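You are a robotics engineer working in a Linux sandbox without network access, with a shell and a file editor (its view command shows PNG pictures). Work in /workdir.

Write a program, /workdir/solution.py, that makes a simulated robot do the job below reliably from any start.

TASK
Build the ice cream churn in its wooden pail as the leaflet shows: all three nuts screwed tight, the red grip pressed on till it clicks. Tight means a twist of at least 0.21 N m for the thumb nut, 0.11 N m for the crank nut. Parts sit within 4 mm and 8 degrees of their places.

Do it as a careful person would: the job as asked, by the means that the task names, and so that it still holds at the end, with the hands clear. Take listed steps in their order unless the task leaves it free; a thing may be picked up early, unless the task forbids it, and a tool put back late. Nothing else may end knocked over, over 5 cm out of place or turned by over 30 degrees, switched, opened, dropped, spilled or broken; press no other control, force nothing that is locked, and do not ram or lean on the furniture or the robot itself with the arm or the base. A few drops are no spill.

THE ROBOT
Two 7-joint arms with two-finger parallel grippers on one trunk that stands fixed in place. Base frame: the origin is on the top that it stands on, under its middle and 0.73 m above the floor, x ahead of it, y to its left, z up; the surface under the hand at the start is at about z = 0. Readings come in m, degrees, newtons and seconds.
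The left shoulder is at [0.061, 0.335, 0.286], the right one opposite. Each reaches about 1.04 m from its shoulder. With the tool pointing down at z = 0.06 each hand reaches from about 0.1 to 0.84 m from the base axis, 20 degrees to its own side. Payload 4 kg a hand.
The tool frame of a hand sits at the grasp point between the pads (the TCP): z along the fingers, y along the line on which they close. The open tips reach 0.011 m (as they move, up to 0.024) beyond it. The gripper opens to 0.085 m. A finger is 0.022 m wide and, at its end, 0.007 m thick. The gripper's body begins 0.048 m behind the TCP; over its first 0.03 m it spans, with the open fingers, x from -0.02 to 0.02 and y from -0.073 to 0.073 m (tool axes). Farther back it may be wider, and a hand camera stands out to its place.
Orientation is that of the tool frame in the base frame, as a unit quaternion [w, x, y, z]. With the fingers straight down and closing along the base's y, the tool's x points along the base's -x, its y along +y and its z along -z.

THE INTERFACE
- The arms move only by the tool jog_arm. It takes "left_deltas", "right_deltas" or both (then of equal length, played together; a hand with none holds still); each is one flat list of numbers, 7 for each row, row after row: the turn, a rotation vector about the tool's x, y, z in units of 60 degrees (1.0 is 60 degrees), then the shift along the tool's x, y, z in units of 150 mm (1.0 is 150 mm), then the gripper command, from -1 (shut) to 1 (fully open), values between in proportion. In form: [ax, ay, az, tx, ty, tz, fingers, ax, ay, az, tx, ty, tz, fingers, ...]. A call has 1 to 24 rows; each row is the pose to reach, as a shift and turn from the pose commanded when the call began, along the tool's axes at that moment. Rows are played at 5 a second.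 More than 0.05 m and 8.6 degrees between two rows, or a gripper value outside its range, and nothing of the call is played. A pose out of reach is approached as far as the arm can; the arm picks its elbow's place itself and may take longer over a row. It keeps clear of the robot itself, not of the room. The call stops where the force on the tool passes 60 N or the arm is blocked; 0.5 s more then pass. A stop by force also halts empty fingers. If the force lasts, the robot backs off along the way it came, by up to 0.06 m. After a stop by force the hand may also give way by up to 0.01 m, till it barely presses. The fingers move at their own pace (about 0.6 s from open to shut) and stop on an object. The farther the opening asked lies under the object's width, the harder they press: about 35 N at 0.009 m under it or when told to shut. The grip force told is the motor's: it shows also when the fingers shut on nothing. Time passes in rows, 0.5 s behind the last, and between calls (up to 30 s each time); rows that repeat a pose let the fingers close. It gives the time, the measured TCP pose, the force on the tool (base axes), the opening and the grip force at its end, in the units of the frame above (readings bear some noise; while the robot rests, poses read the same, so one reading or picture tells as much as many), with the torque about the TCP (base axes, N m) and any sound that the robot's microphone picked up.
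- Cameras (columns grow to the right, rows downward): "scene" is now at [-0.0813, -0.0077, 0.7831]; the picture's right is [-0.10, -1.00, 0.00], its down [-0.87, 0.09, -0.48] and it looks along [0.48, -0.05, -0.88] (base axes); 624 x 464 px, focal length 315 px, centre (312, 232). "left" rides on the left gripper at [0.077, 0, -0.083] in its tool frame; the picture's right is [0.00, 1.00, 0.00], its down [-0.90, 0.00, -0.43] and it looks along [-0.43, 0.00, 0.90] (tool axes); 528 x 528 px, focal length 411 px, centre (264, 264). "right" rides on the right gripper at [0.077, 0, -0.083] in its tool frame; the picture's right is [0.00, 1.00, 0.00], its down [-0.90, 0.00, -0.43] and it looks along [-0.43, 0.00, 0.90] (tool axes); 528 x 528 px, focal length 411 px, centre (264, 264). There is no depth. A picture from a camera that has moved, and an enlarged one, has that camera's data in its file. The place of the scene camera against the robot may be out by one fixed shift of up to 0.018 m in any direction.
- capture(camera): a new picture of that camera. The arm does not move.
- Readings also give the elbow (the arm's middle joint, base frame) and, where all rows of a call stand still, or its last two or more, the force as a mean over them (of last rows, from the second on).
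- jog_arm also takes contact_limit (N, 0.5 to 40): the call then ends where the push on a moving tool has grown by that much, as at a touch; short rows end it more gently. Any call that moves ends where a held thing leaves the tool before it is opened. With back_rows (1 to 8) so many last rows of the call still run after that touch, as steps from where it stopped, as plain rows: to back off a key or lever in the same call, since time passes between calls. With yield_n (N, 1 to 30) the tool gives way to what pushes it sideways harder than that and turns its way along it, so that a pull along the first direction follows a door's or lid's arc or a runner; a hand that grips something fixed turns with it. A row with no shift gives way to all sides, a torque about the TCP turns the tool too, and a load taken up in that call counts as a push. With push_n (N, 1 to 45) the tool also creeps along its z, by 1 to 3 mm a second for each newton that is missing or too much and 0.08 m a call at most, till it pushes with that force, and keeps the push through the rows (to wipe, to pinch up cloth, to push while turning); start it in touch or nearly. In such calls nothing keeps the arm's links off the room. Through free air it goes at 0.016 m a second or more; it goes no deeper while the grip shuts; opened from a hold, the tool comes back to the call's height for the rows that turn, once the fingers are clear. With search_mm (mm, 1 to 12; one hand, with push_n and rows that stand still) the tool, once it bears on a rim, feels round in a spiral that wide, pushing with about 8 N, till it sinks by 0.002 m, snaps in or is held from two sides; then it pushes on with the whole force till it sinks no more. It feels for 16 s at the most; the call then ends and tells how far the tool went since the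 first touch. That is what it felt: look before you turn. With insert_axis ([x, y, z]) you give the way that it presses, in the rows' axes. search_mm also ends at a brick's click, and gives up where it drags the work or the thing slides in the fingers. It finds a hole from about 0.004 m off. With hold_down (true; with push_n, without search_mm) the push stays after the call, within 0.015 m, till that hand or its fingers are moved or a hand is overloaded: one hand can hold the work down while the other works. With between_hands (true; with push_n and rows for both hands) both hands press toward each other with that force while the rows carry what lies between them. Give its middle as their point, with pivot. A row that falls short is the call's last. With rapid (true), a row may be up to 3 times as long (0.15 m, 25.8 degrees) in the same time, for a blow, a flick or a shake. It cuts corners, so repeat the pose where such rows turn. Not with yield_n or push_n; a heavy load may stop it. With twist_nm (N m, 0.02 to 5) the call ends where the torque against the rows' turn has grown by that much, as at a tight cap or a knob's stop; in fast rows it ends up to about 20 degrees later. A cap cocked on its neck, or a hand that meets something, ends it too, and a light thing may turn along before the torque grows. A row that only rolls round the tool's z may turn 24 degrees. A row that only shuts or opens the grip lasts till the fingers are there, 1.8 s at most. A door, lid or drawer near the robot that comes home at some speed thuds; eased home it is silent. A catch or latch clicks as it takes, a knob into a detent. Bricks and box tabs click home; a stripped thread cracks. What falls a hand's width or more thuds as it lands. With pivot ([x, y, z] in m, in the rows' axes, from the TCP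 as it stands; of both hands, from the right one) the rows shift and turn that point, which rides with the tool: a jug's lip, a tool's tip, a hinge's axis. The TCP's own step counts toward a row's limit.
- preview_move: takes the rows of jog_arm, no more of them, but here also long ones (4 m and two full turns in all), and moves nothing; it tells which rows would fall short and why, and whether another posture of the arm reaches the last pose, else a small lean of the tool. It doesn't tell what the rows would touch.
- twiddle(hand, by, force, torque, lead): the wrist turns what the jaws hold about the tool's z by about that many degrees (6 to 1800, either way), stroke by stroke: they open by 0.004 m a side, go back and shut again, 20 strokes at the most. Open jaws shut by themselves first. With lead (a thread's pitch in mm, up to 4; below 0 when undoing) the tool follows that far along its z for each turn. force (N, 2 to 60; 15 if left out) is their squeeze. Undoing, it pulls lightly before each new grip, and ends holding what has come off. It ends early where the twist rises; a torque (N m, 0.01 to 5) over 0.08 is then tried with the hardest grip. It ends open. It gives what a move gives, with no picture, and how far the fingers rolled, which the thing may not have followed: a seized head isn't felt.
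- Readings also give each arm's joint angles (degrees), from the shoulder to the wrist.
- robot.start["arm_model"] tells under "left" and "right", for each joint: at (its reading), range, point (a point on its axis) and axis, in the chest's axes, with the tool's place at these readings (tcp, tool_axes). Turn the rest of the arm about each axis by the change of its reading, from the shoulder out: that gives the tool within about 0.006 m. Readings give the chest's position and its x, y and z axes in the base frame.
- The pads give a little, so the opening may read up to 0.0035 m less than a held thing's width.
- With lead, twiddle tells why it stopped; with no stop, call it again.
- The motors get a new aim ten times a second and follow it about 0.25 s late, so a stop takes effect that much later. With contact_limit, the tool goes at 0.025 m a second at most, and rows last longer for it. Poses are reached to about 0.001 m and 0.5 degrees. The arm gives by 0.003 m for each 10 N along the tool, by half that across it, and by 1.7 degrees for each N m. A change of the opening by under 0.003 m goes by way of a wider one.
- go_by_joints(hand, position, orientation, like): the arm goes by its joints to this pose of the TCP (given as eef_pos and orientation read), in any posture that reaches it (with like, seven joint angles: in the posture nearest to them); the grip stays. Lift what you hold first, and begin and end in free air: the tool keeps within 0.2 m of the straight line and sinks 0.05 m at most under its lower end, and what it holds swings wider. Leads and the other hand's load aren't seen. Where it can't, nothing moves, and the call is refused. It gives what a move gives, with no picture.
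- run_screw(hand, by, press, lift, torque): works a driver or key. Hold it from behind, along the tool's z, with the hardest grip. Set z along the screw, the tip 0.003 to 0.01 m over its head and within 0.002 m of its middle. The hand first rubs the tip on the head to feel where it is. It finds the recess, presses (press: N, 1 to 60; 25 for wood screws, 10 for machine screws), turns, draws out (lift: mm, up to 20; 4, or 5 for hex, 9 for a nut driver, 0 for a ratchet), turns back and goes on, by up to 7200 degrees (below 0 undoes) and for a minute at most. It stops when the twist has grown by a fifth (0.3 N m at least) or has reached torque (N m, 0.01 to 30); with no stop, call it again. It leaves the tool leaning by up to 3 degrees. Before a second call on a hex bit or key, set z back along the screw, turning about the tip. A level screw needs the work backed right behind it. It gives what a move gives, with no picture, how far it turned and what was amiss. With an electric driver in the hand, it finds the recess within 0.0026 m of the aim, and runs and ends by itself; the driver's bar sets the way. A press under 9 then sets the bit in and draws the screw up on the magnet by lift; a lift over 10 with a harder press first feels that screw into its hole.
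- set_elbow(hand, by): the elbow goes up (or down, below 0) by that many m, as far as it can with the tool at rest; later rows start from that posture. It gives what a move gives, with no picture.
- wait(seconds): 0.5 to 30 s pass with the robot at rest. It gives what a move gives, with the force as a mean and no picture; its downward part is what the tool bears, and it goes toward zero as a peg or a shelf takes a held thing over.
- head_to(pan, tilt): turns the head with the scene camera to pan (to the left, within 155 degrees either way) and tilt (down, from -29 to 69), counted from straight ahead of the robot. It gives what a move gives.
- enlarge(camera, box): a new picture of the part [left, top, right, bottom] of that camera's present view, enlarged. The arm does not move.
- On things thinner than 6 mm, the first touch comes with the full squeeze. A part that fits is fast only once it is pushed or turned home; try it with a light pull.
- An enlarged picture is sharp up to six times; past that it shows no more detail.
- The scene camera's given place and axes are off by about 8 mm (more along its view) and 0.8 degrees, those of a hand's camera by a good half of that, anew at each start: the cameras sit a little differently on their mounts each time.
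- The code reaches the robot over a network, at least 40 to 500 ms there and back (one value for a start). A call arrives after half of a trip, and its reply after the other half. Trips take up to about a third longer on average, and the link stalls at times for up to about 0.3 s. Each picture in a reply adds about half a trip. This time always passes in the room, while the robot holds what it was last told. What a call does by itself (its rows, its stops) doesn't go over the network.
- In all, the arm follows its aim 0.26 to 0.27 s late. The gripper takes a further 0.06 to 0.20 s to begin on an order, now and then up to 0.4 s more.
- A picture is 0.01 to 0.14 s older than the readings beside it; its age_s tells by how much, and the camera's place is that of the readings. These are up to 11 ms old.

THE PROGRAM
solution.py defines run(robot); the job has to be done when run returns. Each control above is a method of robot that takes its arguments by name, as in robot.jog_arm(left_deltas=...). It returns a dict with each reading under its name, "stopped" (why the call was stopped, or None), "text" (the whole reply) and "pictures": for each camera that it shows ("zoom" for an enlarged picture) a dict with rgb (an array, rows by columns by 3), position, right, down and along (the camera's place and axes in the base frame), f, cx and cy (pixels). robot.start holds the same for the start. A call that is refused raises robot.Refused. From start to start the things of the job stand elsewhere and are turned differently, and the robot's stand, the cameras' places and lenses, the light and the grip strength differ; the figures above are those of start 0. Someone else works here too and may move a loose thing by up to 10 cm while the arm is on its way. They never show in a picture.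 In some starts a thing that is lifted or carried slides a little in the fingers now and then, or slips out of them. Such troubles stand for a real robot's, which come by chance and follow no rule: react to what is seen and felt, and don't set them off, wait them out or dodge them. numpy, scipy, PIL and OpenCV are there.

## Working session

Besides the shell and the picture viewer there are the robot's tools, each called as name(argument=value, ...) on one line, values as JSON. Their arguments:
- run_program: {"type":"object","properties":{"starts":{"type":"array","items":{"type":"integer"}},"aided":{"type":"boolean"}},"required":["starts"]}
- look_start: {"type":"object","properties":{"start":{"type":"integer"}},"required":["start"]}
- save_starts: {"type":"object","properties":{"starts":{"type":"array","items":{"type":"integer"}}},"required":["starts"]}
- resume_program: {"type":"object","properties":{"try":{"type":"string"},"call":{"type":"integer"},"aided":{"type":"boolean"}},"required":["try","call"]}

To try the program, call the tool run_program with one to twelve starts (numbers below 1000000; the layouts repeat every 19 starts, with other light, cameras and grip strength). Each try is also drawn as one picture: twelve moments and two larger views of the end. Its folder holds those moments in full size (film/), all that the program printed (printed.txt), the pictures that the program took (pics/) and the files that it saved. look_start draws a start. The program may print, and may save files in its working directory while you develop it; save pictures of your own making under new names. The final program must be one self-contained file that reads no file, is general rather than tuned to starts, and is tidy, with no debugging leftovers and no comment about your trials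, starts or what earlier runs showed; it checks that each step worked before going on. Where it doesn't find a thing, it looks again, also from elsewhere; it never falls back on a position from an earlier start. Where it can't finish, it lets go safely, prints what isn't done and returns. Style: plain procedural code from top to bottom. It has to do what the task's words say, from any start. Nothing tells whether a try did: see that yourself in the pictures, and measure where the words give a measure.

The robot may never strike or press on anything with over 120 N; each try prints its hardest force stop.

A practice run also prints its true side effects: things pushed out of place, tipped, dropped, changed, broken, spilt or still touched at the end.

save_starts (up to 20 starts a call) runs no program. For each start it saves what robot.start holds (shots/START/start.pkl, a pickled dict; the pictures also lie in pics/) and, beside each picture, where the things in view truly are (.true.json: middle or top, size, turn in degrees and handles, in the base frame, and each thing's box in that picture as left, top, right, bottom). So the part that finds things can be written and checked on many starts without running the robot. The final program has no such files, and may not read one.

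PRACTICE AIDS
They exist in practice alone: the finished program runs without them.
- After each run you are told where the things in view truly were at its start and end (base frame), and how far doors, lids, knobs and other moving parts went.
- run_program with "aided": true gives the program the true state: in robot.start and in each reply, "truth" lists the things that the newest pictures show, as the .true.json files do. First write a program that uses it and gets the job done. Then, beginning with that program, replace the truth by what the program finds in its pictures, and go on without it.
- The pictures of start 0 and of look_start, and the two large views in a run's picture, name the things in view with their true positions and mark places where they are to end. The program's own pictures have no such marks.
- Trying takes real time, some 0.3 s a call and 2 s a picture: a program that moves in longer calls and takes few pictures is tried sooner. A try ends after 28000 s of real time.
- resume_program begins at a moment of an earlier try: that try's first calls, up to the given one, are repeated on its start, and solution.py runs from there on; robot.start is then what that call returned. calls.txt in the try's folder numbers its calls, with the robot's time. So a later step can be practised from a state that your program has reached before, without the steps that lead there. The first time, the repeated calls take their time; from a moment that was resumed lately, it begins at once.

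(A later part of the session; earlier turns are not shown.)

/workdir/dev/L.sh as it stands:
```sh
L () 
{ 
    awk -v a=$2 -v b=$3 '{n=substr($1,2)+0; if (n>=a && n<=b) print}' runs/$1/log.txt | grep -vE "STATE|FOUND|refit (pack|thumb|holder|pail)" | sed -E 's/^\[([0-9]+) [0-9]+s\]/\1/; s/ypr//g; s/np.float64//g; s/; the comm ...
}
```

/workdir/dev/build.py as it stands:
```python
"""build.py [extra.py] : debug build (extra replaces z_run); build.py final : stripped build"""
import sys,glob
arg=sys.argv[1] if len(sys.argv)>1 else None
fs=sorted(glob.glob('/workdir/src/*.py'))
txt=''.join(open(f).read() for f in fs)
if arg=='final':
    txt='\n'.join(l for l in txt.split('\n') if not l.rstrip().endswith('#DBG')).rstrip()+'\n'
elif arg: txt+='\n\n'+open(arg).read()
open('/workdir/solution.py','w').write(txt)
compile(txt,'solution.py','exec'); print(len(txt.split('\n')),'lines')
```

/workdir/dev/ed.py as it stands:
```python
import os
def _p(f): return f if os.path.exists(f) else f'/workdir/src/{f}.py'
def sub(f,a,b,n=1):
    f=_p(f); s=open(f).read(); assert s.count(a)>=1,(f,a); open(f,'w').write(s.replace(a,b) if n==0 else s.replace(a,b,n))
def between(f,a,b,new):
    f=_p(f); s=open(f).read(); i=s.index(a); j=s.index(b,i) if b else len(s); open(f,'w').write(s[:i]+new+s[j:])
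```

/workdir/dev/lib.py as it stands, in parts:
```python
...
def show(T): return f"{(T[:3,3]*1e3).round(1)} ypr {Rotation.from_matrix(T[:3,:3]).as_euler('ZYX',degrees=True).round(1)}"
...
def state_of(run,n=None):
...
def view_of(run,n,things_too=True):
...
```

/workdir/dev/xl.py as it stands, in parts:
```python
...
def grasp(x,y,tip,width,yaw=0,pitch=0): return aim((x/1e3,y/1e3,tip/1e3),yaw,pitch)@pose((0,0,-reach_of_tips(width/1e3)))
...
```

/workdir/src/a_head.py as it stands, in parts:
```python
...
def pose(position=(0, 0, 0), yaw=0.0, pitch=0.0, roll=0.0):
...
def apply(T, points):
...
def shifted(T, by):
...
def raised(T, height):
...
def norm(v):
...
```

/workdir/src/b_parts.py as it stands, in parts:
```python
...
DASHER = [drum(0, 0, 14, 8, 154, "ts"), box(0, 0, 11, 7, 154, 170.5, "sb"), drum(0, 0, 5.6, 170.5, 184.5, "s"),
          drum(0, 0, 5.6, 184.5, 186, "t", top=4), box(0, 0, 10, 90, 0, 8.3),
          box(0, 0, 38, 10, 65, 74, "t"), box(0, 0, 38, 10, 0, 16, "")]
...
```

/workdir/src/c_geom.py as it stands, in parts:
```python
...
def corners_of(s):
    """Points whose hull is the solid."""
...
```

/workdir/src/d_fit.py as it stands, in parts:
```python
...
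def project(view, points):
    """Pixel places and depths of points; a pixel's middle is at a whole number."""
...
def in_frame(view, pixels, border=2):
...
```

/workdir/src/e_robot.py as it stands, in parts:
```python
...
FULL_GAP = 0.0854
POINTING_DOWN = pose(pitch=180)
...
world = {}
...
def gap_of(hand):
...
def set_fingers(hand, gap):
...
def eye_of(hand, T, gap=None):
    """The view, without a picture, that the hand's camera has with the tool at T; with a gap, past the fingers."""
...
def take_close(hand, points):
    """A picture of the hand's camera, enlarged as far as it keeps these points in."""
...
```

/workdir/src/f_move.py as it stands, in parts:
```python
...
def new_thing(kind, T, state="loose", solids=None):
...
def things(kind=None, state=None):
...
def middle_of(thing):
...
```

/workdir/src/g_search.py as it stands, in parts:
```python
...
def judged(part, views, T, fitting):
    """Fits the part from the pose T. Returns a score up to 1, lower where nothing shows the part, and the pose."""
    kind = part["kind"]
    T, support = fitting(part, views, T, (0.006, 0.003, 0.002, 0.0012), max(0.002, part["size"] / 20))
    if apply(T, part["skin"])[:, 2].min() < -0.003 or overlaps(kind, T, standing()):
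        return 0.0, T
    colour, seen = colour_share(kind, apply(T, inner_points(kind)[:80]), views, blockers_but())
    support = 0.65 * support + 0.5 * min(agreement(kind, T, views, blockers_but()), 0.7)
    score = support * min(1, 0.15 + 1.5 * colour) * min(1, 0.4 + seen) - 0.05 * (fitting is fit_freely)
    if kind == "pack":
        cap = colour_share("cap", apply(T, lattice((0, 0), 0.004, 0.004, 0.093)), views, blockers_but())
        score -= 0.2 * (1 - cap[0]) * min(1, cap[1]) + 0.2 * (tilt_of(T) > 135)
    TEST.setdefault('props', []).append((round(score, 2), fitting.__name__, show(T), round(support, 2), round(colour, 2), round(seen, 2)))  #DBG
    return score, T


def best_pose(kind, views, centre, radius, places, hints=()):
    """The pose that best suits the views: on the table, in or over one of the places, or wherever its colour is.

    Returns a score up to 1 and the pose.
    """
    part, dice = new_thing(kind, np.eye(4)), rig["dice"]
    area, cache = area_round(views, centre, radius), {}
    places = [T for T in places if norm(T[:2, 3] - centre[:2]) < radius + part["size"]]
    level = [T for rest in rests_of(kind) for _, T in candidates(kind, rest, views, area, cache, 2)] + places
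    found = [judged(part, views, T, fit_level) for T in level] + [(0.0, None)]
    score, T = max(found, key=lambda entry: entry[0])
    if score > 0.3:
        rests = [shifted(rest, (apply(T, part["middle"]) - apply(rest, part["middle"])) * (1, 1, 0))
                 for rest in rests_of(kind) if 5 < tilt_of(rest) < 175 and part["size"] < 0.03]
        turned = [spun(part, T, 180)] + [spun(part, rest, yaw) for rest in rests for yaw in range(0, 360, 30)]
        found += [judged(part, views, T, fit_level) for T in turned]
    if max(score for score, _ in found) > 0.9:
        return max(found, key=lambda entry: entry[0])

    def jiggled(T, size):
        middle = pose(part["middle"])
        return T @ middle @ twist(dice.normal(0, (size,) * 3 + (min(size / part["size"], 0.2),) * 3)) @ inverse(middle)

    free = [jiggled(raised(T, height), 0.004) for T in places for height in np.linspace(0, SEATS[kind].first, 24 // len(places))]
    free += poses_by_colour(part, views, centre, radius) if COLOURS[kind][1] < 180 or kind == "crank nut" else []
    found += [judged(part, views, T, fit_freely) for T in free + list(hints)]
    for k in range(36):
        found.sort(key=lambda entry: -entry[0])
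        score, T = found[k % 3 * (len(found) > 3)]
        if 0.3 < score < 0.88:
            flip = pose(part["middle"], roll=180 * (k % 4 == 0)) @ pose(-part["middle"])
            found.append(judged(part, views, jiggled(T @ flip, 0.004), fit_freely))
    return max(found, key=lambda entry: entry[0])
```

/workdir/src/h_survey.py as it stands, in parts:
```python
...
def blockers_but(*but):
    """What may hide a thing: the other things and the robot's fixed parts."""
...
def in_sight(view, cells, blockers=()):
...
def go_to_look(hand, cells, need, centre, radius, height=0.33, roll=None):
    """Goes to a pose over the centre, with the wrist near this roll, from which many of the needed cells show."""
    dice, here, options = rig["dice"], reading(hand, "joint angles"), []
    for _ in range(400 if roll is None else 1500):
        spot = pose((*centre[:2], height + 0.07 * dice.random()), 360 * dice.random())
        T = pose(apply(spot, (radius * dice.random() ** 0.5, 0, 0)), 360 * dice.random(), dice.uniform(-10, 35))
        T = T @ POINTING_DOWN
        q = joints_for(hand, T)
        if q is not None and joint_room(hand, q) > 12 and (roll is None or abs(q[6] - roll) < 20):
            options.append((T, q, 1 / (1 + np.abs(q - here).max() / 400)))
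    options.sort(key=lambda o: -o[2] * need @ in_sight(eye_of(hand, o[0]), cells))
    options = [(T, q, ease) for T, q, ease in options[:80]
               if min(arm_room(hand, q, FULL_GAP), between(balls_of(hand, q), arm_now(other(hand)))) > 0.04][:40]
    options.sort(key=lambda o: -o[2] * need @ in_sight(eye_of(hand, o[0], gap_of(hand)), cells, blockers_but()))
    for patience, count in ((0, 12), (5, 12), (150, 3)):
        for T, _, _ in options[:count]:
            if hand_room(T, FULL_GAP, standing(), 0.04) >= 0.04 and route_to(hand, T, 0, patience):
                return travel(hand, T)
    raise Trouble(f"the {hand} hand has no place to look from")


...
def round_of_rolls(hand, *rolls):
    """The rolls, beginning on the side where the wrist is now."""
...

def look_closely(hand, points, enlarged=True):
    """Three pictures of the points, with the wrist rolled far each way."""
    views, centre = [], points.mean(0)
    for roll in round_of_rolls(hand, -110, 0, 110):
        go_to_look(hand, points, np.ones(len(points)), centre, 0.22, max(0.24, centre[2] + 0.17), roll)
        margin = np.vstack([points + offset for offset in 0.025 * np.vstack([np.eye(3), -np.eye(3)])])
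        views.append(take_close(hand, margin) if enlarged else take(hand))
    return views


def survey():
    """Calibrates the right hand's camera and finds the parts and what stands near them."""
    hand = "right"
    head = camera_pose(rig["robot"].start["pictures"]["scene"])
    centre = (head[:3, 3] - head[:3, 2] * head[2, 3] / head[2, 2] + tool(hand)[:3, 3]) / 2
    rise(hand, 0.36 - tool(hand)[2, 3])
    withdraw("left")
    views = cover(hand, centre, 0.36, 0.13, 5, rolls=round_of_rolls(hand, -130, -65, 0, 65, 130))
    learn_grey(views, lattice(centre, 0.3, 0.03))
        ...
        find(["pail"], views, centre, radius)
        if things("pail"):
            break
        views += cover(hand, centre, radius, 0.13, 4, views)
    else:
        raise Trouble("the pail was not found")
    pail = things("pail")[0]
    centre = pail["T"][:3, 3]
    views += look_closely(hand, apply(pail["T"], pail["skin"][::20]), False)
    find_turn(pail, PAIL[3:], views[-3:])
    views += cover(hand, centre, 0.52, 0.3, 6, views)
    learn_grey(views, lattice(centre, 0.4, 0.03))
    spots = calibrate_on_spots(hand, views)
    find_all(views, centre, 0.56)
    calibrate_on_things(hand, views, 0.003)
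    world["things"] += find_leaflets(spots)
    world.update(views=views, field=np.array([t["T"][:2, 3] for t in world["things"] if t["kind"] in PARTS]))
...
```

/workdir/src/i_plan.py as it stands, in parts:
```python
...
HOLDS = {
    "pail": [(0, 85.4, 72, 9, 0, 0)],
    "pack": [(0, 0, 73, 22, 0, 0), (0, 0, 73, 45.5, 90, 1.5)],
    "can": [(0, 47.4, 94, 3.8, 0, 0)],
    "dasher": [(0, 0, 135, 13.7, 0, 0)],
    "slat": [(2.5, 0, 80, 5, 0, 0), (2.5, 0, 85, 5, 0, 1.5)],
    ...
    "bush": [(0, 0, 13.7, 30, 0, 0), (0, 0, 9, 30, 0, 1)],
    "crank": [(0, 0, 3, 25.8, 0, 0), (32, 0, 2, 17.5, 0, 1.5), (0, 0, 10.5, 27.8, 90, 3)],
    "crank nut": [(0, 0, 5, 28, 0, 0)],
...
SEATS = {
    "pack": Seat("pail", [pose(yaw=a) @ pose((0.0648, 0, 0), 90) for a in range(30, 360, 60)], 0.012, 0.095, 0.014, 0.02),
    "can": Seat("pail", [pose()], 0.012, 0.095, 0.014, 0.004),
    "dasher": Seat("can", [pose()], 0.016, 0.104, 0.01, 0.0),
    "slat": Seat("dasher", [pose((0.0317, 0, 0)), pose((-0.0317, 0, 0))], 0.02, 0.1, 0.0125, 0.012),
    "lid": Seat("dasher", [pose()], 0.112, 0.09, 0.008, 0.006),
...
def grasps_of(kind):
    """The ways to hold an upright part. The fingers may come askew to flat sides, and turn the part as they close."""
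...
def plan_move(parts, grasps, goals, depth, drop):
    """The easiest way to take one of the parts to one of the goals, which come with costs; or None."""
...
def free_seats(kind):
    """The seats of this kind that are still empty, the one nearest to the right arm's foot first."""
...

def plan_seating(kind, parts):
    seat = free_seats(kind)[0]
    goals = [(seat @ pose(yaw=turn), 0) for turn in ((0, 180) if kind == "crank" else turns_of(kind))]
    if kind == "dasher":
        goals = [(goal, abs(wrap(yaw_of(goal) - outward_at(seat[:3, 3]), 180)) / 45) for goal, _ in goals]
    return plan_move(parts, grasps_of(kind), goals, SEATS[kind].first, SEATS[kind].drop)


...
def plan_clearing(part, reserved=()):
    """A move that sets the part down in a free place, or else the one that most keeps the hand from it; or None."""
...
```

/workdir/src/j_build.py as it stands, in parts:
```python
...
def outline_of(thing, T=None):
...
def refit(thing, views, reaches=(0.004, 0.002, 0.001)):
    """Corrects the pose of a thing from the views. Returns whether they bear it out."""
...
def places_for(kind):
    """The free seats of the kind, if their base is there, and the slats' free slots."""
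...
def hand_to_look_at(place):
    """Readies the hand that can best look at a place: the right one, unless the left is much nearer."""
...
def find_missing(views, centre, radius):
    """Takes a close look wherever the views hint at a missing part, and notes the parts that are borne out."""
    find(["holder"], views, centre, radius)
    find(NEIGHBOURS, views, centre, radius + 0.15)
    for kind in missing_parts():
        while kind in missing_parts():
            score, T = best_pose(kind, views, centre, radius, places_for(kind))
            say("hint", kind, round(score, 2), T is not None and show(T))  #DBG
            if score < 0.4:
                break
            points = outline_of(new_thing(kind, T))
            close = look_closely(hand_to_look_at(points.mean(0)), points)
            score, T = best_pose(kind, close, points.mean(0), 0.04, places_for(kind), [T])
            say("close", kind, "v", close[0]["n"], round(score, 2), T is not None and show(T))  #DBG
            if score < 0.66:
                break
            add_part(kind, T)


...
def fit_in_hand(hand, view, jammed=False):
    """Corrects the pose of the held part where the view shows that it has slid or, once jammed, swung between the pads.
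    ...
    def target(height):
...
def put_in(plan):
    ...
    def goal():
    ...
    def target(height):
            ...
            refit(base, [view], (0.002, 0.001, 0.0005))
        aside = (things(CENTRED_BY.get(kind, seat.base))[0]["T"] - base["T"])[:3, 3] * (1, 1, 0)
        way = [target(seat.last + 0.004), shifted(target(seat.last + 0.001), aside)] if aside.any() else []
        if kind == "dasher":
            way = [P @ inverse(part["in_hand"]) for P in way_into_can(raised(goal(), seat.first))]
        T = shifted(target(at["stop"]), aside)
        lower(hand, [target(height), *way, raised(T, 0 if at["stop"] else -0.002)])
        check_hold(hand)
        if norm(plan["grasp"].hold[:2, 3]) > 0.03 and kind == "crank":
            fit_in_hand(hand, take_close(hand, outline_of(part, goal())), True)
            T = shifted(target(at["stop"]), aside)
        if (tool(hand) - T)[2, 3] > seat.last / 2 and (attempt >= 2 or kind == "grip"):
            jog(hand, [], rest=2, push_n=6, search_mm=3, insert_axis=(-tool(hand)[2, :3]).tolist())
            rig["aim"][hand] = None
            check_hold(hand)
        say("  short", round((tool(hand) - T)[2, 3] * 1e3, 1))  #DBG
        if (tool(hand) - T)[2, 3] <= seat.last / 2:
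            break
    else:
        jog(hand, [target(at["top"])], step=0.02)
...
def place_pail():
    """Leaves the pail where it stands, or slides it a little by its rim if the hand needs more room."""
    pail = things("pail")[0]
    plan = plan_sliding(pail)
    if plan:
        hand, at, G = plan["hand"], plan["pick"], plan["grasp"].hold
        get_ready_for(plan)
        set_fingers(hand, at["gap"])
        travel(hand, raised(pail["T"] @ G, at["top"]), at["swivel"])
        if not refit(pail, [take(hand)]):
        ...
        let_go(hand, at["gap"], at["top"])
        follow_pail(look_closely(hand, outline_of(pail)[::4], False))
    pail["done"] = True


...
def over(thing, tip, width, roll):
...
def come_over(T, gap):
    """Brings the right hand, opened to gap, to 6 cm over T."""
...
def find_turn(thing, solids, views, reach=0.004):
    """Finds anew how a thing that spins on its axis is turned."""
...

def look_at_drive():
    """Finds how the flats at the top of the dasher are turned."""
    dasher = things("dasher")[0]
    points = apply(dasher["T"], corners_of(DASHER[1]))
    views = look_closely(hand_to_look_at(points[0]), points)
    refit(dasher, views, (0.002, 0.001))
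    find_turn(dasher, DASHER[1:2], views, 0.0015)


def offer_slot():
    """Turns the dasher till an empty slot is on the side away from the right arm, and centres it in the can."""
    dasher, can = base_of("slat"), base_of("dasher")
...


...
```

```bash
cd /workdir; diff -r src_bak7 src; ls /tmp/bash_jobs.*/ | wc -l; pgrep -fa python | head
```

```text
diff -r src_bak7/f_move.py src/f_move.py
81a82,85
> def arm_now(hand):
>     return balls_of(hand, reading(hand, "joint angles"))
> 
> 
121c125
<     gap, far_arm = max(gap_of(hand), rig["gap"][hand]), balls_of(other(hand), reading(other(hand), "joint angles"))
---
>     gap, far_arm = max(gap_of(hand), rig["gap"][hand]), arm_now(other(hand))
164c168
<     if goal is None:
---
>     if goal is None or between(balls_of(hand, goal), arm_now(other(hand))) < 0.01:
diff -r src_bak7/h_survey.py src/h_survey.py
31d30
<     far_arm = balls_of(other(hand), reading(other(hand), "joint angles"))
33c32
<                if min(arm_room(hand, q, FULL_GAP), between(balls_of(hand, q), far_arm)) > 0.04][:40]
---
>                if min(arm_room(hand, q, FULL_GAP), between(balls_of(hand, q), arm_now(other(hand)))) > 0.04][:40]
169,170c168
<     parked = balls_of(idle, reading(idle, "joint angles"))
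<     now = between(parked, busy)
---
>     now = between(arm_now(idle), busy)
180c178
<     if options and between(parked, balls_of(hand, reading(hand, "joint angles"))) < 0.13:
---
>     if options and between(arm_now(idle), arm_now(hand)) < 0.13:
188c186
<     """Lifts the hand clear of the work and folds the arm up over its own foot."""
---
>     """Lifts the hand clear of the work and folds the arm up over its own foot, if the other arm leaves room there."""
190c188,192
<     travel(hand, folded_pose(hand, np.clip(outward_at(tool(hand)[:3, 3], hand), -45, 45)))
---
>     now, least = outward_at(tool(hand)[:3, 3], hand), min(between(arm_now(hand), arm_now(other(hand))), 0.13)
>     for direction in sorted(range(-45, 46, 15), key=lambda direction: abs(direction - now)):
>         T = folded_pose(hand, direction)
>         if between(balls_of(hand, joints_for(hand, T)), arm_now(other(hand))) > least and route_to(hand, T):
>             return travel(hand, T)
1
```

```bash
cd /workdir; cat > /tmp/t.py <<'E'
exec(open('/workdir/dev/lib.py').read())
import re
HOLDS['crank']=[h for h in HOLDS['crank'] if h[0]==0]
for d in sorted(glob.glob('/workdir/runs/03[5-9]*')+glob.glob('/workdir/runs/041*')):
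    if not os.path.exists(d+'/log.txt'): continue
    last=None
    for l in open(d+'/log.txt'):
        if 'STATE seat' in l: last=int(l[1:].split()[0])
        if 'PLAN crank right' in l or 'PLAN crank left' in l:
            run=os.path.basename(d)
            try: state_of(run,last)
            except Exception as e: print(run,'no state',e); break
            if not things('crank','loose') or not things('bush','placed'): continue
            p=plan_seating('crank',things('crank','loose'))
            print(run,last,'was',l.split()[4:6],re.search(r'grasp (.*?\].*?\])',l).group(1),'| now',p and (p['hand'],round(p['cost'],1),show(p['grasp'].hold@POINTING_DOWN)))
            break
E
python3 /tmp/t.py 2>&1 | tr -s ' '
```

```text
035_start57 471 was ['right', '11.0'] [49.1 -0. 26.4] ypr [180. -45. 0.] | now None
035_start62 428 was ['right', '5.3'] [44.1 -0. 28. ] ypr [180. -30. 0.] | now ('right', np.float64(5.4), '[11.9 -0. 27.7] ypr [180. -30. 0.]')
035_start68 590 was ['right', '3.7'] [11.9 0. 27.7] ypr [ 0. 30. 0.] | now ('right', np.float64(3.7), '[11.9 0. 27.7] ypr [ 0. 30. 0.]')
036_start78 443 was ['right', '3.4'] [-11.9 0. 27.7] ypr [ 0. -30. 0.] | now ('right', np.float64(3.4), '[-11.9 0. 27.7] ypr [ 0. -30. 0.]')
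036_start79 447 was ['right', '10.6'] [44.1 -0. 28. ] ypr [180. -30. 0.] | now None
036_start88 426 was ['right', '1.3'] [-0. 0. 26.9] ypr [ 0. -0. 0.] | now ('right', np.float64(1.3), '[-0. 0. 26.9] ypr [ 0. -0. 0.]')
036_start91 549 was ['right', '7.1'] [49.1 -0. 26.4] ypr [180. -45. 0.] | now ('right', np.float64(10.3), '[16.9 -0. 26.2] ypr [180. -45. 0.]')
036_start92 420 was ['right', '7.6'] [44.1 -0. 28. ] ypr [180. -30. 0.] | now ('right', np.float64(8.8), '[11.9 -0. 27.7] ypr [180. -30. 0.]')
036_start93 417 was ['right', '3.3'] [ 6.2 -0. 27.4] ypr [180. -15. 0.] | now ('right', np.float64(3.3), '[ 6.2 -0. 27.4] ypr [180. -15. 0.]')
036_start94 569 was ['right', '1.3'] [ 0. -0. 26.9] ypr [180. -0. 0.] | now ('right', np.float64(1.4), '[ 0. -0. 26.9] ypr [180. -0. 0.]')
037_start86 607 was ['left', '7.1'] [38.3 -0. 27.8] ypr [180. -15. 0.] | now ('left', np.float64(10.4), '[11.9 -0. 27.7] ypr [180. -30. 0.]')
038_start71 571 was ['right', '1.4'] [-0. 0. 26.9] ypr [ 0. -0. 0.] | now ('right', np.float64(1.4), '[-0. 0. 26.9] ypr [ 0. -0. 0.]')
039_start77 463 was ['right', '6.7'] [44.1 -0. 28. ] ypr [180. -30. 0.] | now ('right', np.float64(7.3), '[11.9 -0. 27.7] ypr [180. -30. 0.]')
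039_start80 433 was ['right', '5.3'] [44.1 -0. 28. ] ypr [180. -30. 0.] | now ('right', np.float64(6.0), '[11.9 -0. 27.7] ypr [180. -30. 0.]')
039_start82 430 was ['left', '11.1'] [-0. 0. 26.9] ypr [ 0. -0. 0.] | now None
039_start84 499 was ['right', '1.0'] [ 0. -0. 26.9] ypr [180. -0. 0.] | now ('right', np.float64(1.0), '[ 0. -0. 26.9] ypr [180. -0. 0.]')
039_start99 494 was ['right', '5.4'] [44.1 -0. 28. ] ypr [180. -30. 0.] | now ('right', np.float64(6.2), '[11.9 -0. 27.7] ypr [180. -30. 0.]')
041_start114 425 was ['right', '10.9'] [49.1 -0. 26.4] ypr [180. -45. 0.] | now None
041_start118 425 was ['right', '5.4'] [44.1 -0. 28. ] ypr [180. -30. 0.] | now ('right', np.float64(6.0), '[11.9 -0. 27.7] ypr [180. -30. 0.]')
041_start122 409 was ['right', '1.0'] [ 0. -0. 26.9] ypr [180. -0. 0.] | now ('right', np.float64(1.0), '[ 0. -0. 26.9] ypr [180. -0. 0.]')
041_start123 435 was ['right', '2.6'] [ 6.2 -0. 27.4] ypr [180. -15. 0.] | now ('right', np.float64(2.6), '[ 6.2 -0. 27.4] ypr [180. -15. 0.]')
041_start127 445 was ['right', '1.2'] [-0. 0. 26.9] ypr [ 0. -0. 0.] | now ('right', np.float64(1.2), '[-0. 0. 26.9] ypr [ 0. -0. 0.]')
041_start132 477 was ['right', '1.4'] [ 0. -0. 26.9] ypr [180. -0. 0.] | now ('right', np.float64(1.4), '[ 0. -0. 26.9] ypr [180. -0. 0.]')
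```

```bash
cd /workdir; cat > /tmp/e.py <<'E'
exec(open('/workdir/dev/ed.py').read())
sub('i_plan','''[(0, 0, 3, 25.8, 0, 0), (32, 0, 2, 17.5, 0, 1.5), (0, 0, 10.5, 27.8, 90, 3)]''','''[(0, 0, 3, 25.8, 0, 0), (0, 0, 10.5, 27.8, 90, 3)]''')
sub('j_build','''        if norm(plan["grasp"].hold[:2, 3]) > 0.03 and kind == "crank":
            fit_in_hand(hand, take_close(hand, outline_of(part, goal())), True)
            T = shifted(target(at["stop"]), aside)
''','')
between('j_build','def look_at_drive():','def offer_slot','''def look_at_drive():
    """Finds from three sides how the flats at the top of the dasher are turned."""
    dasher, views = things("dasher")[0], []
    for roll in round_of_rolls("right", -80, 0, 80):
        come_over(over(dasher, 0.18, FULL_GAP, roll), FULL_GAP)
        views.append(take_close("right", apply(dasher["T"], corners_of(DASHER[1]))))
    refit(dasher, views, (0.002, 0.001))
    find_turn(dasher, DASHER[1:2], views, 0.0015)


''')
between('h_survey','def look_closely(','def survey','''def look_closely(hand, points, margin):
    """Three pictures of the points with a margin round them, with the wrist rolled far each way."""
    views, centre = [], points.mean(0)
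    set_fingers(hand, FULL_GAP)
    for roll in round_of_rolls(hand, -110, 0, 110):
        go_to_look(hand, points, np.ones(len(points)), centre, 0.22, max(0.24, centre[2] + 0.17), roll)
        views.append(take_close(hand, np.vstack([points + way * margin for way in (*np.eye(3), *-np.eye(3))])))
    return views


''')
sub('h_survey','pail["skin"][::20]), False)','pail["skin"][::20]), 0.2)')
sub('j_build','outline_of(pail)[::4], False)','outline_of(pail)[::4], 0.2)')
sub('j_build','''            points = outline_of(new_thing(kind, T))
            close = look_closely(hand_to_look_at(points.mean(0)), points)
            score, T = best_pose(kind, close, points.mean(0), 0.04, places_for(kind), [T])
''','''            hint = new_thing(kind, T)
            margin = 0.025 if score > 0.85 else np.clip(hint["size"], 0.025, 0.06)
            close = look_closely(hand_to_look_at(middle_of(hint)), outline_of(hint), margin)
            score, T = best_pose(kind, close, middle_of(hint), 0.015 + margin, places_for(kind), [T])
''')
sub('h_survey','''    options.sort(key=lambda o: -o[2] * need @ in_sight(eye_of(hand, o[0], gap_of(hand)), cells, blockers_but()))
''','''    options.sort(key=lambda o: -o[2] * need @ sum(share * in_sight(eye_of(hand, o[0], gap_of(hand)), cells, blockers)
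                                                  for share, blockers in ((1, blockers_but()), (0.1, ()))))
''')
sub('g_search','''    score = support * min(1, 0.15 + 1.5 * colour) * min(1, 0.4 + seen) - 0.05 * (fitting is fit_freely)
''','''    framed = np.any([in_frame(view, project(view, outline_of(part, T))[0]) for view in views], axis=0).mean()
    score = support * min(1, 0.15 + 1.5 * colour) * min(1, 0.4 + seen, 0.1 + framed) - 0.05 * (fitting is fit_freely)
''')
sub('g_search','''    places = [T for T in places if norm(T[:2, 3] - centre[:2]) < radius + part["size"]]
''','''    places = [T @ pose(yaw=yaw) for T in places if norm(T[:2, 3] - centre[:2]) < radius + part["size"]
              for yaw in range(0, 360, 30 if kind == "crank" else 360)]
''')
sub('g_search','''    free = [jiggled(raised(T, height), 0.004) for T in places for height in np.linspace(0, SEATS[kind].first, 24 // len(places))]
''','''    free = [jiggled(raised(T, height), 0.004) for T in places
            for height in np.linspace(0, SEATS[kind].first, max(24 // len(places), 4))]
    free += [raised(T, 0.015) @ pose(pitch=15) for T in places if kind == "crank"]
''')
E
python3 /tmp/e.py
cat > /tmp/t.py <<'E'
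exec(open('/workdir/dev/lib.py').read())
for run,n in (('035_start57',471),('036_start79',447),('039_start82',430),('041_start114',425),('036_start91',549),('037_start86',607)):
    state_of(run,n); c=things('crank')[0]; t=time.time()
    p=plan_clearing(c)
    print(run,show(c['T']),p and (p['part']['kind'],p['hand'],round(p['cost'],1),show(p['grasp'].hold@POINTING_DOWN),p['grasp'].width,show(p['goal'])),round(time.time()-t))
    if p:
        c['T']=p['goal']; p=plan_seating('crank',[c]); print('    then',p and (p['hand'],round(p['cost'],1),show(p['grasp'].hold@POINTING_DOWN)))
E
python3 /tmp/t.py 2>&1 | tr -s ' '; cat dev/t42.py; . dev/L.sh; L 041_start118 452 580 170 | grep -E "hint|close|PLAN|TROUBLE"; ls runs/041_start118/s0[45]*
```

```text
035_start57 [ 138. -340.5 -0. ] ypr [-84.6 0. 0. ] ('crank', 'right', np.float64(10.3), '[71.4 -0. 40.8] ypr [180. -45. 0.]', np.float64(0.0079), '[ 375.1 -599.1 0. ] ypr [-150. 0. 0.]') 31
 then ('right', np.float64(1.3), '[-0. 0. 26.9] ypr [ 0. -0. 0.]')
036_start79 [ 130.1 -372. 0. ] ypr [-90.2 0. 0. ] ('crank', 'right', np.float64(9.6), '[69.1 -0. 42.4] ypr [180. -30. 0.]', np.float64(0.0079), '[159.2 143.4 0. ] ypr [0. 0. 0.]') 35
 then ('right', np.float64(1.4), '[ 0. -0. 26.9] ypr [180. -0. 0.]')
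039_start82 [ 187.4 -305.3 -0. ] ypr [-140.5 0. 0. ] ('crank', 'left', np.float64(12.1), '[-0. 0. 26.9] ypr [ 0. -0. 0.]', 0.0258, '[233.2 -16.3 0. ] ypr [120. 0. 0.]') 25
 then ('right', np.float64(1.2), '[ 0. -0. 26.9] ypr [180. -0. 0.]')
041_start114 [ 138.2 -341.4 0. ] ypr [-84.8 0. 0. ] ('crank', 'right', np.float64(10.7), '[71.4 -0. 40.8] ypr [180. -45. 0.]', np.float64(0.0079), '[ 482.5 -489.1 0. ] ypr [-150. 0. 0.]') 32
 then ('right', np.float64(1.2), '[-0. 0. 26.9] ypr [ 0. -0. 0.]')
036_start91 [ 91.3 -409.5 0. ] ypr [-19. 0. 0.] ('crank', 'right', np.float64(8.4), '[53. -0. 25.5] ypr [180. -45. 0.]', np.float64(0.0175), '[ 386.9 -574.6 0. ] ypr [-150. 0. 0.]') 11
 then ('right', np.float64(1.9), '[-0. 0. 26.9] ypr [ 0. -0. 0.]')
037_start86 [ 140.1 -271.6 0. ] ypr [-33.1 0. 0. ] ('crank', 'left', np.float64(9.0), '[49.2 -0. 30.2] ypr [180. -15. 0.]', np.float64(0.0175), '[237.6 225.8 0. ] ypr [-30. 0. 0.]') 43
 then ('right', np.float64(1.5), '[ 0. -0. 26.9] ypr [180. -0. 0.]')
"close best_pose on saved views: run:n:kind ..."
exec(open('/workdir/dev/lib.py').read())
import re
for a in sys.argv[1:]:
    run,n,kind=a.split(':'); n=int(n); kind=kind.replace('_',' ')
    st=[int(f[-8:-4]) for f in sorted(glob.glob(f'/workdir/runs/{run}/s0*.pkl'))]; state_of(run,next((s for s in st if s>=n),st[-1]))
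    ns=[int(f[-8:-4]) for f in sorted(glob.glob(f'/workdir/runs/{run}/v*.pkl'))]; ns=[m for m in ns if m>=n][:3]
    vs=[view_of(run,m) for m in ns]
    l=[l for l in open(f'/workdir/runs/{run}/log.txt') if f'close {kind} v {n} ' in l][0]
    x=[float(s) for s in re.findall(r'-?\d+\.?\d*',l.split(f'v {n} ')[1])]; T0=pose(np.array(x[1:4])/1e3,*x[4:7])
    TEST['props']=[]; t0=time.time(); c=apply(T0,new_thing(kind,T0)['middle'])
    s,T=best_pose(kind,vs,c,0.04,[],[T0])
    riv=[p for p in TEST['props'] if len(p)==6]; axis=lambda sh: pose((0,0,0),*[float(q) for q in re.findall(r'-?\d+\.?\d*',sh.split('ypr')[1])])[:3,2]
    other_=max([p[0] for p in riv if axis(p[2])@T[:3,2]<0],default=0)
    print(a,'was',x[0],T0[:3,2].round(2),'now',round(s,2),T[:3,2].round(2),(apply(T,new_thing(kind,T)['middle'])*1e3).round(),'rival',other_,round(time.time()-t0,1),flush=True)
452 TROUBLE the crank is not where it was
460 hint crank 0.57 [214.7 -17.8 164.9] [-140.7 84.4 66.7]
466 close crank v 462 0.63 [217.2 -15.4 165.9] [-99.2 81.5 108. ]
475 hint crank 0.52 [210.3 -29.2 170.2] [ 40.9 79.6 -113.5]
481 close crank v 477 0.91 [188.1 -53.8 180.8] [-117.9 -15.9 2.7]
487 PLAN crank right 3.0 at [188.1 -53.8 180.8] [-117.9 -15.9 2.7] grasp [-0. 0. 24.4] [ 0. -0. 0.] to [194.7 182.8 0. ] [-120. 0. 0.] (50, 80, 0, 0, 0.0) (34, 203, 0, 0,
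490 TROUBLE the crank is not where it was
498 hint crank 0.59 [211.4 -20.1 166.2] [-133.7 63.2 74.8]
504 close crank v 500 0.88 [188.4 -53.6 179.8] [-117.4 -14.8 2.1]
510 PLAN crank right 2.9 at [188.4 -53.6 179.8] [-117.4 -14.8 2.1] grasp [-0. 0. 24.4] [ 0. -0. 0.] to [194.7 182.8 0. ] [-120. 0. 0.] (50, 80, 0, 0, 0.0) (34, 203, 0, 0,
513 TROUBLE the crank is not where it was
521 hint crank 0.63 [198.8 -11.9 178.5] [-149. 46.1 -123.3]
527 close crank v 523 0.9 [186.8 -57.7 187.7] [-118.8 -40.9 3.5]
533 PLAN crank right 4.0 at [186.8 -57.7 187.7] [-118.8 -40.9 3.5] grasp [ 8.6 0. 28.4] [ 0. 15. 0.] to [219.7 182.8 0. ] [-120. 0. 0.] (50, 80, 0, 0, 0.0) (34, 203, 0, 0
536 TROUBLE the crank is not where it was
543 hint crank 0.59 [213.6 -18.9 167.7] [-124. 68.2 82.2]
549 close crank v 545 0.92 [187.6 -54.5 181.2] [-118.5 -19.6 1.3]
555 PLAN crank right 3.1 at [187.6 -54.5 181.2] [-118.5 -19.6 1.3] grasp [-0. 0. 24.4] [ 0. -0. 0.] to [194.7 182.8 0. ] [-120. 0. 0.] (50, 80, 0, 0, 0.0) (34, 203, 0, 0,
558 TROUBLE the crank is not where it was
566 hint crank 0.61 [196.1 -19.7 194.1] [-120.6 72.5 -93.3]
572 close crank v 568 0.82 [189.1 -49.7 194.3] [ 62.2 19.1 175.1]
578 PLAN crank left 17.5 at [189.1 -49.7 194.3] [ 62.2 19.1 175.1] grasp [ 47.4 0. -14.4] [180. 15. 180.] to [ 369.7 -209.2 13.9] [ 90. -90. 0.] (42, 92, 0, 0, 0.9) (26, 
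runs/041_start118/s0408.pkl
runs/041_start118/s0425.pkl
runs/041_start118/s0452.pkl
runs/041_start118/s0481.pkl
runs/041_start118/s0490.pkl
runs/041_start118/s0504.pkl
runs/041_start118/s0513.pkl
runs/041_start118/s0527.pkl
runs/041_start118/s0536.pkl
runs/041_start118/s0549.pkl
runs/041_start118/s0558.pkl
runs/041_start118/s0572.pkl
runs/041_start118/s0598.pkl
```

```bash
cd /workdir; cat > /tmp/e.py <<'E'
exec(open('/workdir/dev/ed.py').read())
sub('i_plan','''[(0, 0, 3, 25.8, 0, 0), (0, 0, 10.5, 27.8, 90, 3)]''','''[(0, 0, 3, 25.8, 0, 0), (32, 0, 2, 17.5, 0, 1.5), (0, 0, 10.5, 27.8, 90, 3)]''')
sub('i_plan','''def plan_seating(kind, parts):
    seat = free_seats(kind)[0]
''','''def plan_seating(kind, parts):
    """The easiest move of one of the parts to the next seat. The crank goes by its hub: held by its arm, it swings."""
    seat = free_seats(kind)[0]
    grasps = [grasp for grasp in grasps_of(kind) if kind != "crank" or grasp.width > 0.02]
''')
sub('i_plan','return plan_move(parts, grasps_of(kind), goals, SEATS[kind].first','return plan_move(parts, grasps, goals, SEATS[kind].first')
E
python3 /tmp/e.py
cat > /tmp/t2.py <<'E'
exec(open('/workdir/dev/lib.py').read())
run='041_start118'; state_of(run,452)
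ns=[int(f[-8:-4]) for f in sorted(glob.glob(f'/workdir/runs/{run}/v*.pkl'))]
for a,b,r in ((453,460,0.25),(467,475,0.4),(491,498,0.25),(514,521,0.25),(462,466,0.065),(477,481,0.065),(568,572,0.065)):
    vs=[view_of(run,m) for m in ns if a<=m<=b]
    for t in world['things']: t['on']=None
    t0=time.time(); s,T=best_pose('crank',vs,np.array([0.2,-0.03,0]),r,places_for('crank'))
    print(a,len(vs),round(s,2),show(T),round(time.time()-t0),flush=True)
E
python3 /tmp/t2.py 2>&1 | tr -s ' '; python3 /tmp/t.py 2>&1 | tr -s ' '
```

```text
453 3 0.89 [188.7 -53. 180.8] ypr [62.5 13.4 -2.3] 13
467 4 0.86 [188.1 -53.1 180.3] ypr [62.3 13.1 -2.6] 24
491 3 0.59 [211.7 -20.2 166.5] ypr [-134.6 63.3 72.4] 18
514 3 0.91 [188.5 -52.7 180.7] ypr [62.6 13.2 -2.2] 14
462 3 0.65 [207.8 -1.4 169.2] ypr [-102.6 49.5 -74.4] 16
477 3 0.93 [188.4 -52.9 180.7] ypr [62.1 13.7 -2.3] 19
568 3 0.94 [188.4 -53. 180.7] ypr [62.6 13.5 -2. ] 13
035_start57 [ 138. -340.5 -0. ] ypr [-84.6 0. 0. ] ('crank', 'right', np.float64(9.4), '[49.1 -0. 26.4] ypr [180. -45. 0.]', 0.0175, '[ 375.1 -599.1 0. ] ypr [-150. 0. 0.]') 22
 then ('right', np.float64(1.3), '[-0. 0. 26.9] ypr [ 0. -0. 0.]')
036_start79 [ 130.1 -372. 0. ] ypr [-90.2 0. 0. ] ('crank', 'right', np.float64(7.9), '[49.1 -0. 26.4] ypr [180. -45. 0.]', 0.0175, '[159.2 143.4 0. ] ypr [0. 0. 0.]') 14
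 then ('right', np.float64(1.4), '[ 0. -0. 26.9] ypr [180. -0. 0.]')
039_start82 [ 187.4 -305.3 -0. ] ypr [-140.5 0. 0. ] ('crank', 'left', np.float64(12.1), '[-0. 0. 26.9] ypr [ 0. -0. 0.]', 0.0258, '[233.2 -16.3 0. ] ypr [120. 0. 0.]') 25
 then ('right', np.float64(1.2), '[ 0. -0. 26.9] ypr [180. -0. 0.]')
041_start114 [ 138.2 -341.4 0. ] ypr [-84.8 0. 0. ] ('crank', 'right', np.float64(9.8), '[49.1 -0. 26.4] ypr [180. -45. 0.]', 0.0175, '[ 482.5 -489.1 0. ] ypr [-150. 0. 0.]') 28
 then ('right', np.float64(1.2), '[-0. 0. 26.9] ypr [ 0. -0. 0.]')
036_start91 [ 91.3 -409.5 0. ] ypr [-19. 0. 0.] ('crank', 'right', np.float64(6.8), '[49.1 -0. 26.4] ypr [180. -45. 0.]', 0.0175, '[ 386.9 -574.6 0. ] ypr [-150. 0. 0.]') 6
 then ('right', np.float64(1.9), '[-0. 0. 26.9] ypr [ 0. -0. 0.]')
037_start86 [ 140.1 -271.6 0. ] ypr [-33.1 0. 0. ] ('crank', 'right', np.float64(7.8), '[49.1 -0. 26.4] ypr [180. -45. 0.]', 0.0175, '[ 362.6 -299.2 0. ] ypr [-90. 0. 0.]') 32
 then ('right', np.float64(2.3), '[-0. 0. 26.9] ypr [ 0. -0. 0.]')
```

```bash
cd /workdir; python3 dev/mk.py 041_start118:452 041_start121:191; cat dev/xr.py; grep -n "^452\|^191" runs/041_start118/calls.txt runs/041_start121/calls.txt | cut -c1-140
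```

```text
2673 lines
def resume(robot,run,n):
    now=robot.start
    class R: start=pickle.load(open(f"/workdir/shots/{int(run.split('start')[1])%19}/start.pkl",'rb'))
    connect(R); r,w=pickle.load(open(f'/workdir/runs/{run}/s{n:04d}.pkl','rb')); rig.update(r); world.update(w); world.setdefault('clicked',False); rig['robot']=robot
    if 'lens' not in r:
        v=pickle.load(open(sorted(__import__('glob').glob(f'/workdir/runs/{run}/v*.pkl'))[0],'rb')) if 0 else None
    for h in HANDS:
        import glob,json
        for f in sorted(glob.glob(f'/workdir/runs/{run}/v*.pkl')):
            v=pickle.load(open(f,'rb'))
            if v['camera']==h: rig['lens'][h]['f']=v['f']/v['zoom']; break
    if 'left_eef_pos' in now: rig['now']=now
    if not world['views']:
        import glob
        for f in glob.glob(f"/workdir/runs/{run}/survey.pkl")+sorted(glob.glob(f"/workdir/runs/*_start{run.split('start')[1]}/s*.pkl")):
            w=pickle.load(open(f,'rb'))[1]
            if w['views']: world['views']=w['views']; break
    for v in world['views']:
        if v['rgb'].ndim<3: v['rgb']=cv2.imdecode(v['rgb'],1)
def st(msg,h='right'):
    T=tool(h); say(msg,'p',(T[:3,3]*1e3).round(1),'tilt',round(180-tilt_of(T),1),'gap',round(gap_of(h)*1e3,1),'F',rig['now'].get(h+'_mean force',reading(h,'wrist_force')),'M',reading(h,'moment'),'q',reading(h,'joint angles').round())
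runs/041_start118/calls.txt:191:191 479.6 s jog_arm
runs/041_start118/calls.txt:452:452 1222.6 s enlarge
runs/041_start121/calls.txt:191:191 561.1 s enlarge
```

resume_program(try="041_start118", call=452)

```text
start 118: the program ran to its end; ended at 1751 s after 211 calls; force stops 0; side effects: none; picture: runs/042_start118/film.png
truly, at the start (base frame, m): churn pail middle [0.189, -0.055, 0.089], turned 8.0 degrees; freezer pack middle [0.347, -0.044, 0.048], turned 108.0 degrees; freezer pack middle [0.405, 0.02, 0.048], turned -122.0 degrees; freezer pack middle [0.361, -0.128, 0.048], turned 5.0 degrees; freezer pack middle [0.424, -0.14, 0.048], turned 123.0 degrees; freezer pack middle [0.464, -0.029, 0.048], turned -69.0 degrees; freezer pack middle [0.559, 0.242, 0.048], turned 20.0 degrees; scraper slat middle [0.397, 0.289, 0.054], turned -22.0 degrees; scraper slat middle [0.382, 0.252, 0.054], turned -22.0 degrees; churn can middle [0.22, 0.138, 0.054], turned 91.0 degrees; churn dasher middle [0.41, 0.141, 0.093], turned -70.0 degrees; can lid middle [0.338, -0.346, 0.014], turned -73.0 degrees; churn bridge middle [0.284, -0.217, 0.008], turned -1.0 degrees; bearing bush middle [0.147, 0.365, 0.01], turned 176.0 degrees; thumb nut middle [0.313, 0.146, 0.009], turned 179.0 degrees; thumb nut middle [0.005, 0.107, 0.009], turned -6.0 degrees
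truly, at the end (base frame, m): churn pail middle [0.189, -0.055, 0.089], turned 8.0 degrees; freezer pack middle [0.24, -0.014, 0.06], turned -51.0 degrees; freezer pack middle [0.138, -0.095, 0.06], turned -51.0 degrees; freezer pack middle [0.198, -0.12, 0.06], turned 7.0 degrees; freezer pack middle [0.129, -0.031, 0.06], turned -113.0 degrees; freezer pack middle [0.248, -0.079, 0.06], turned -112.0 degrees; freezer pack middle [0.179, 0.011, 0.06], turned 8.0 degrees; scraper slat middle [0.217, -0.048, 0.066], turned -169.0 degrees; scraper slat middle [0.156, -0.06, 0.066], turned -169.0 degrees; churn can middle [0.188, -0.055, 0.066], turned 55.0 degrees; churn dasher middle [0.186, -0.055, 0.109], turned 11.0 degrees; can lid middle [0.187, -0.054, 0.126], turned -8.0 degrees; churn bridge middle [0.188, -0.055, 0.158], turned 8.0 degrees; bearing bush middle [0.187, -0.054, 0.163], turned -97.0 degrees; churn crank middle [0.216, -0.049, 0.195], turned 11.0 degrees; thumb nut middle [0.089, -0.068, 0.174], turned -178.0 degrees
The churn is built.
```

```bash
cd /workdir; . dev/L.sh; L 042_start118 0 700 150 | grep -E "hint|close|PLAN|TROUBLE|turn|short|seated|swing|SLID"; ls runs/042_start118/v*.pkl | head -40 | xargs -n1 basename | tr '\n' ' '
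```

```text
460 hint crank 0.91 [188.5 -52.9 181.2] [62.6 13.2 -1.2]
467 close crank v 463 0.93 [188.7 -53.1 181.6] [62.7 13.8 -2.2]
476 turn dasher v 470 0
476 PLAN crank right 2.9 at [188.7 -53.1 181.6] [62.7 13.8 -2.2] grasp [ 0. -0. 24.4] [180. -0. 0.] to [194.7 182.8 0. ] [60. 0. 0.] (50, 80, 0, 0, 0.
482 closed gap 25.8 force 33.1 [-0.2 0. 0.2] [-0.1 -0.1 0.2]
484 swing v 484 0.9 0.9 0
486 swing v 486 0.89 0.9 1
501 turn dasher v 495 9
501 PLAN crank right 0.9 at [193.8 183.7 0. ] [59.4 0. 0. ] grasp [ 0. -0. 26.9] [180. -0. 0.] to [187.5 -53.3 171.5] [62.7 0. 0. ] (50, 80, 0, 0, 0.0
507 closed gap 26.1 force 33.3 [ 0.4 0.9 -0.7] [-0.1 0. -0.1]
513 short 0.8
516 seated v 516 [-0.4 0. 0.7] [-0.1 0.1 0.3] 0.93
516 PLAN crank nut right 2.5 at [ 235.4 -367.6 0. ] [0. 0. 0.] grasp [11.5 -3.1 27.6] [165. -30. 0.] to [187.7 -53.6 193.5] [77.7 0. 0. ] (52, 80, 0, 
524 closed gap 27.4 force 32.6 [-0.6 0.2 0.7] [ 0. 0.2 -0. ]
531 short 0.4
534 seated v 534 [ 0.1 -0.4 -0.5] [-0. -0. 0.] 0.95
542 stroke 11 0.08 p [188. -52.8 219.1] [188. -54.5 218.2] turned 200 False F [ 1.1 -1.3 9.5] Mz -0.02 q [ 7. -99.]
548 stroke 11 0.08 p [188.4 -53.5 219.7] [188.3 -54.9 219. ] turned 200 False F [ 0.5 -1.8 12.9] Mz 0.02 q [ -0. -99.]
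554 stroke 11 0.08 p [188.8 -53.2 219.1] [188.4 -54.6 217.5] turned 200 False F [-0.3 -2.1 11.4] Mz 0.04 q [ -5. -101.]
560 stroke 11 0.08 p [188.1 -53.9 218.5] [187.9 -55.5 216.6] turned 200 False F [-0.7 -2. 10.5] Mz 0.03 q [ -8. -101.]
566 stroke 11 0.08 p [188. -53.9 218.9] [187.7 -55.2 218.1] turned 200 False F [ 0.3 -1.6 11.7] Mz -0.01 q [ -11. -102.]
572 stroke 11 0.08 p [187.6 -53.5 217.4] [188.6 -55.9 216.9] turned 200 False F [ 0.6 -2.1 11. ] Mz 0.04 q [ -13. -102.]
578 stroke 11 0.08 p [187.7 -54.9 216.9] [186.8 -55.8 216.2] turned 200 False F [ 0.2 -1. 11.4] Mz 0.01 q [ -14. -103.]
584 stroke 11 0.08 p [187.3 -54.6 218.3] [187.2 -55.8 217.6] turned 200 False F [ 0.5 -1.3 8.9] Mz 0.0 q [ -15. -103.]
590 stroke 11 0.08 p [187.9 -54.4 217.9] [187.3 -55.7 217.1] turned 200 False F [0.3 0.5 8.5] Mz 0.05 q [ -16. -102.]
596 stroke 11 0.08 p [187.8 -54.3 218.4] [187.3 -55.9 217.4] turned 200 False F [-1.4 0.9 12.5] Mz 0.03 q [ -17. -103.]
602 stroke 11 0.08 p [187.3 -54.7 216.7] [188.6 -56.5 216.4] turned 150 True F [0.1 0.6 0.9] Mz -0.01 q [-21. -54.]
607 stroke 14 0.14 p [188.7 -54.1 218.5] [188.9 -53.3 218.5] turned 7 True F [ 0.2 -0.5 0.8] Mz 0.02 q [-39. 85.]
613 seated v 613 [ 0.5 -0.2 0.1] [0. 0.1 0.1] 0.95
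616 turn crank v 616 -3
628 turn crank v 628 6
640 turn crank v 640 0
640 PLAN grip right 0.0 at [ 462.9 -321.9 0. ] [0. 0. 0.] grasp [ 0. -0. 45.] [180. -0. 0.] to [248.3 -43.8 180.5] [52.9 0. 0. ] (48, 80, 0, 0, 0.0) (
646 closed gap 24.5 force 33.0 [0.2 0.3 0.3] [0. 0.2 0.1]
654 short 14.3
658 short -4.1
661 seated v 661 [ 1. 0.1 -0.6] [0. 0.3 0.4] 0.94
v0456.pkl v0458.pkl v0460.pkl v0463.pkl v0465.pkl v0467.pkl v0470.pkl v0473.pkl v0476.pkl v0479.pkl v0481.pkl v0484.pkl v0486.pkl v0487.pkl v0492.pkl v0495.pkl v0498.pkl v0501.pkl v0504.pkl v0506.pkl v0510.pkl v0512.pkl v0516.pkl v0521.pkl v0523.pkl v0528.pkl v0530.pkl v0534.pkl v0537.pkl v0538.pkl v0612.pkl v0613.pkl v0616.pkl v0619.pkl v0620.pkl v0628.pkl v0631.pkl v0632.pkl v0640.pkl v0643.pkl 
```

resume_program(try="041_start121", call=191)

```text
start 121: the program ran to its end; ended at 2477 s after 703 calls; force stops 0; side effects: none; picture: runs/043_start121/film.png
truly, at the start (base frame, m): churn pail middle [0.23, -0.4, 0.089], turned -90.0 degrees; freezer pack middle [0.395, -0.412, 0.048], turned -30.0 degrees; freezer pack middle [0.059, -0.434, 0.048], turned 165.0 degrees; freezer pack middle [0.264, -0.683, 0.048], turned -53.0 degrees; freezer pack middle [0.372, -0.347, 0.048], turned -89.0 degrees; freezer pack middle [0.267, -0.186, 0.048], turned -101.0 degrees; freezer pack middle [0.364, -0.488, 0.048], turned -95.0 degrees; scraper slat middle [0.263, -0.051, 0.054], turned 8.0 degrees; scraper slat middle [0.269, -0.091, 0.054], turned 8.0 degrees; churn can middle [0.085, -0.193, 0.054], turned 169.0 degrees; churn dasher middle [0.366, -0.212, 0.093], turned -95.0 degrees; can lid middle [0.074, -0.614, 0.014], turned 59.0 degrees; churn bridge middle [0.31,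 -0.566, 0.008], turned 9.0 degrees; bearing bush middle [0.37, -0.079, 0.01], turned -108.0 degrees; thumb nut middle [-0.013, -0.189, 0.009], turned 106.0 degrees; thumb nut middle [0.013, -0.099, 0.009], turned 168.0 degrees
truly, at the end (base frame, m): churn pail middle [0.228, -0.4, 0.089], turned -90.0 degrees; freezer pack middle [0.196, -0.343, 0.06], turned 28.0 degrees; freezer pack middle [0.163, -0.4, 0.06], turned 89.0 degrees; churn can middle [0.228, -0.401, 0.066], turned 10.0 degrees; can lid middle [0.229, -0.4, 0.126], turned 123.0 degrees; churn bridge middle [0.228, -0.399, 0.158], turned -90.0 degrees; bearing bush middle [0.228, -0.4, 0.163], turned -168.0 degrees; churn crank middle [0.229, -0.37, 0.194], turned 90.0 degrees; thumb nut middle [0.228, -0.299, 0.174], turned -56.0 degrees; thumb nut middle [0.229, -0.501, 0.174], turned -152.0 degrees; crank nut middle [0.228, -0.4, 0.199], turned -66.0 degrees; crank grip middle [0.229, -0.338, 0.203], turned 111.0 degrees; leaflet middle [0.544, -0.4, 0.133], turned -90.0 degrees; lolly stick middle [0.375, 0.211, 0.065], turned 0.0 degrees; lolly mould middle [0.265, 0.22, 0.038], turned -90.0 degrees; lolly stick middle [0.375, 0.177, 0.065], turned 0.0 degrees
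The churn is built.
```

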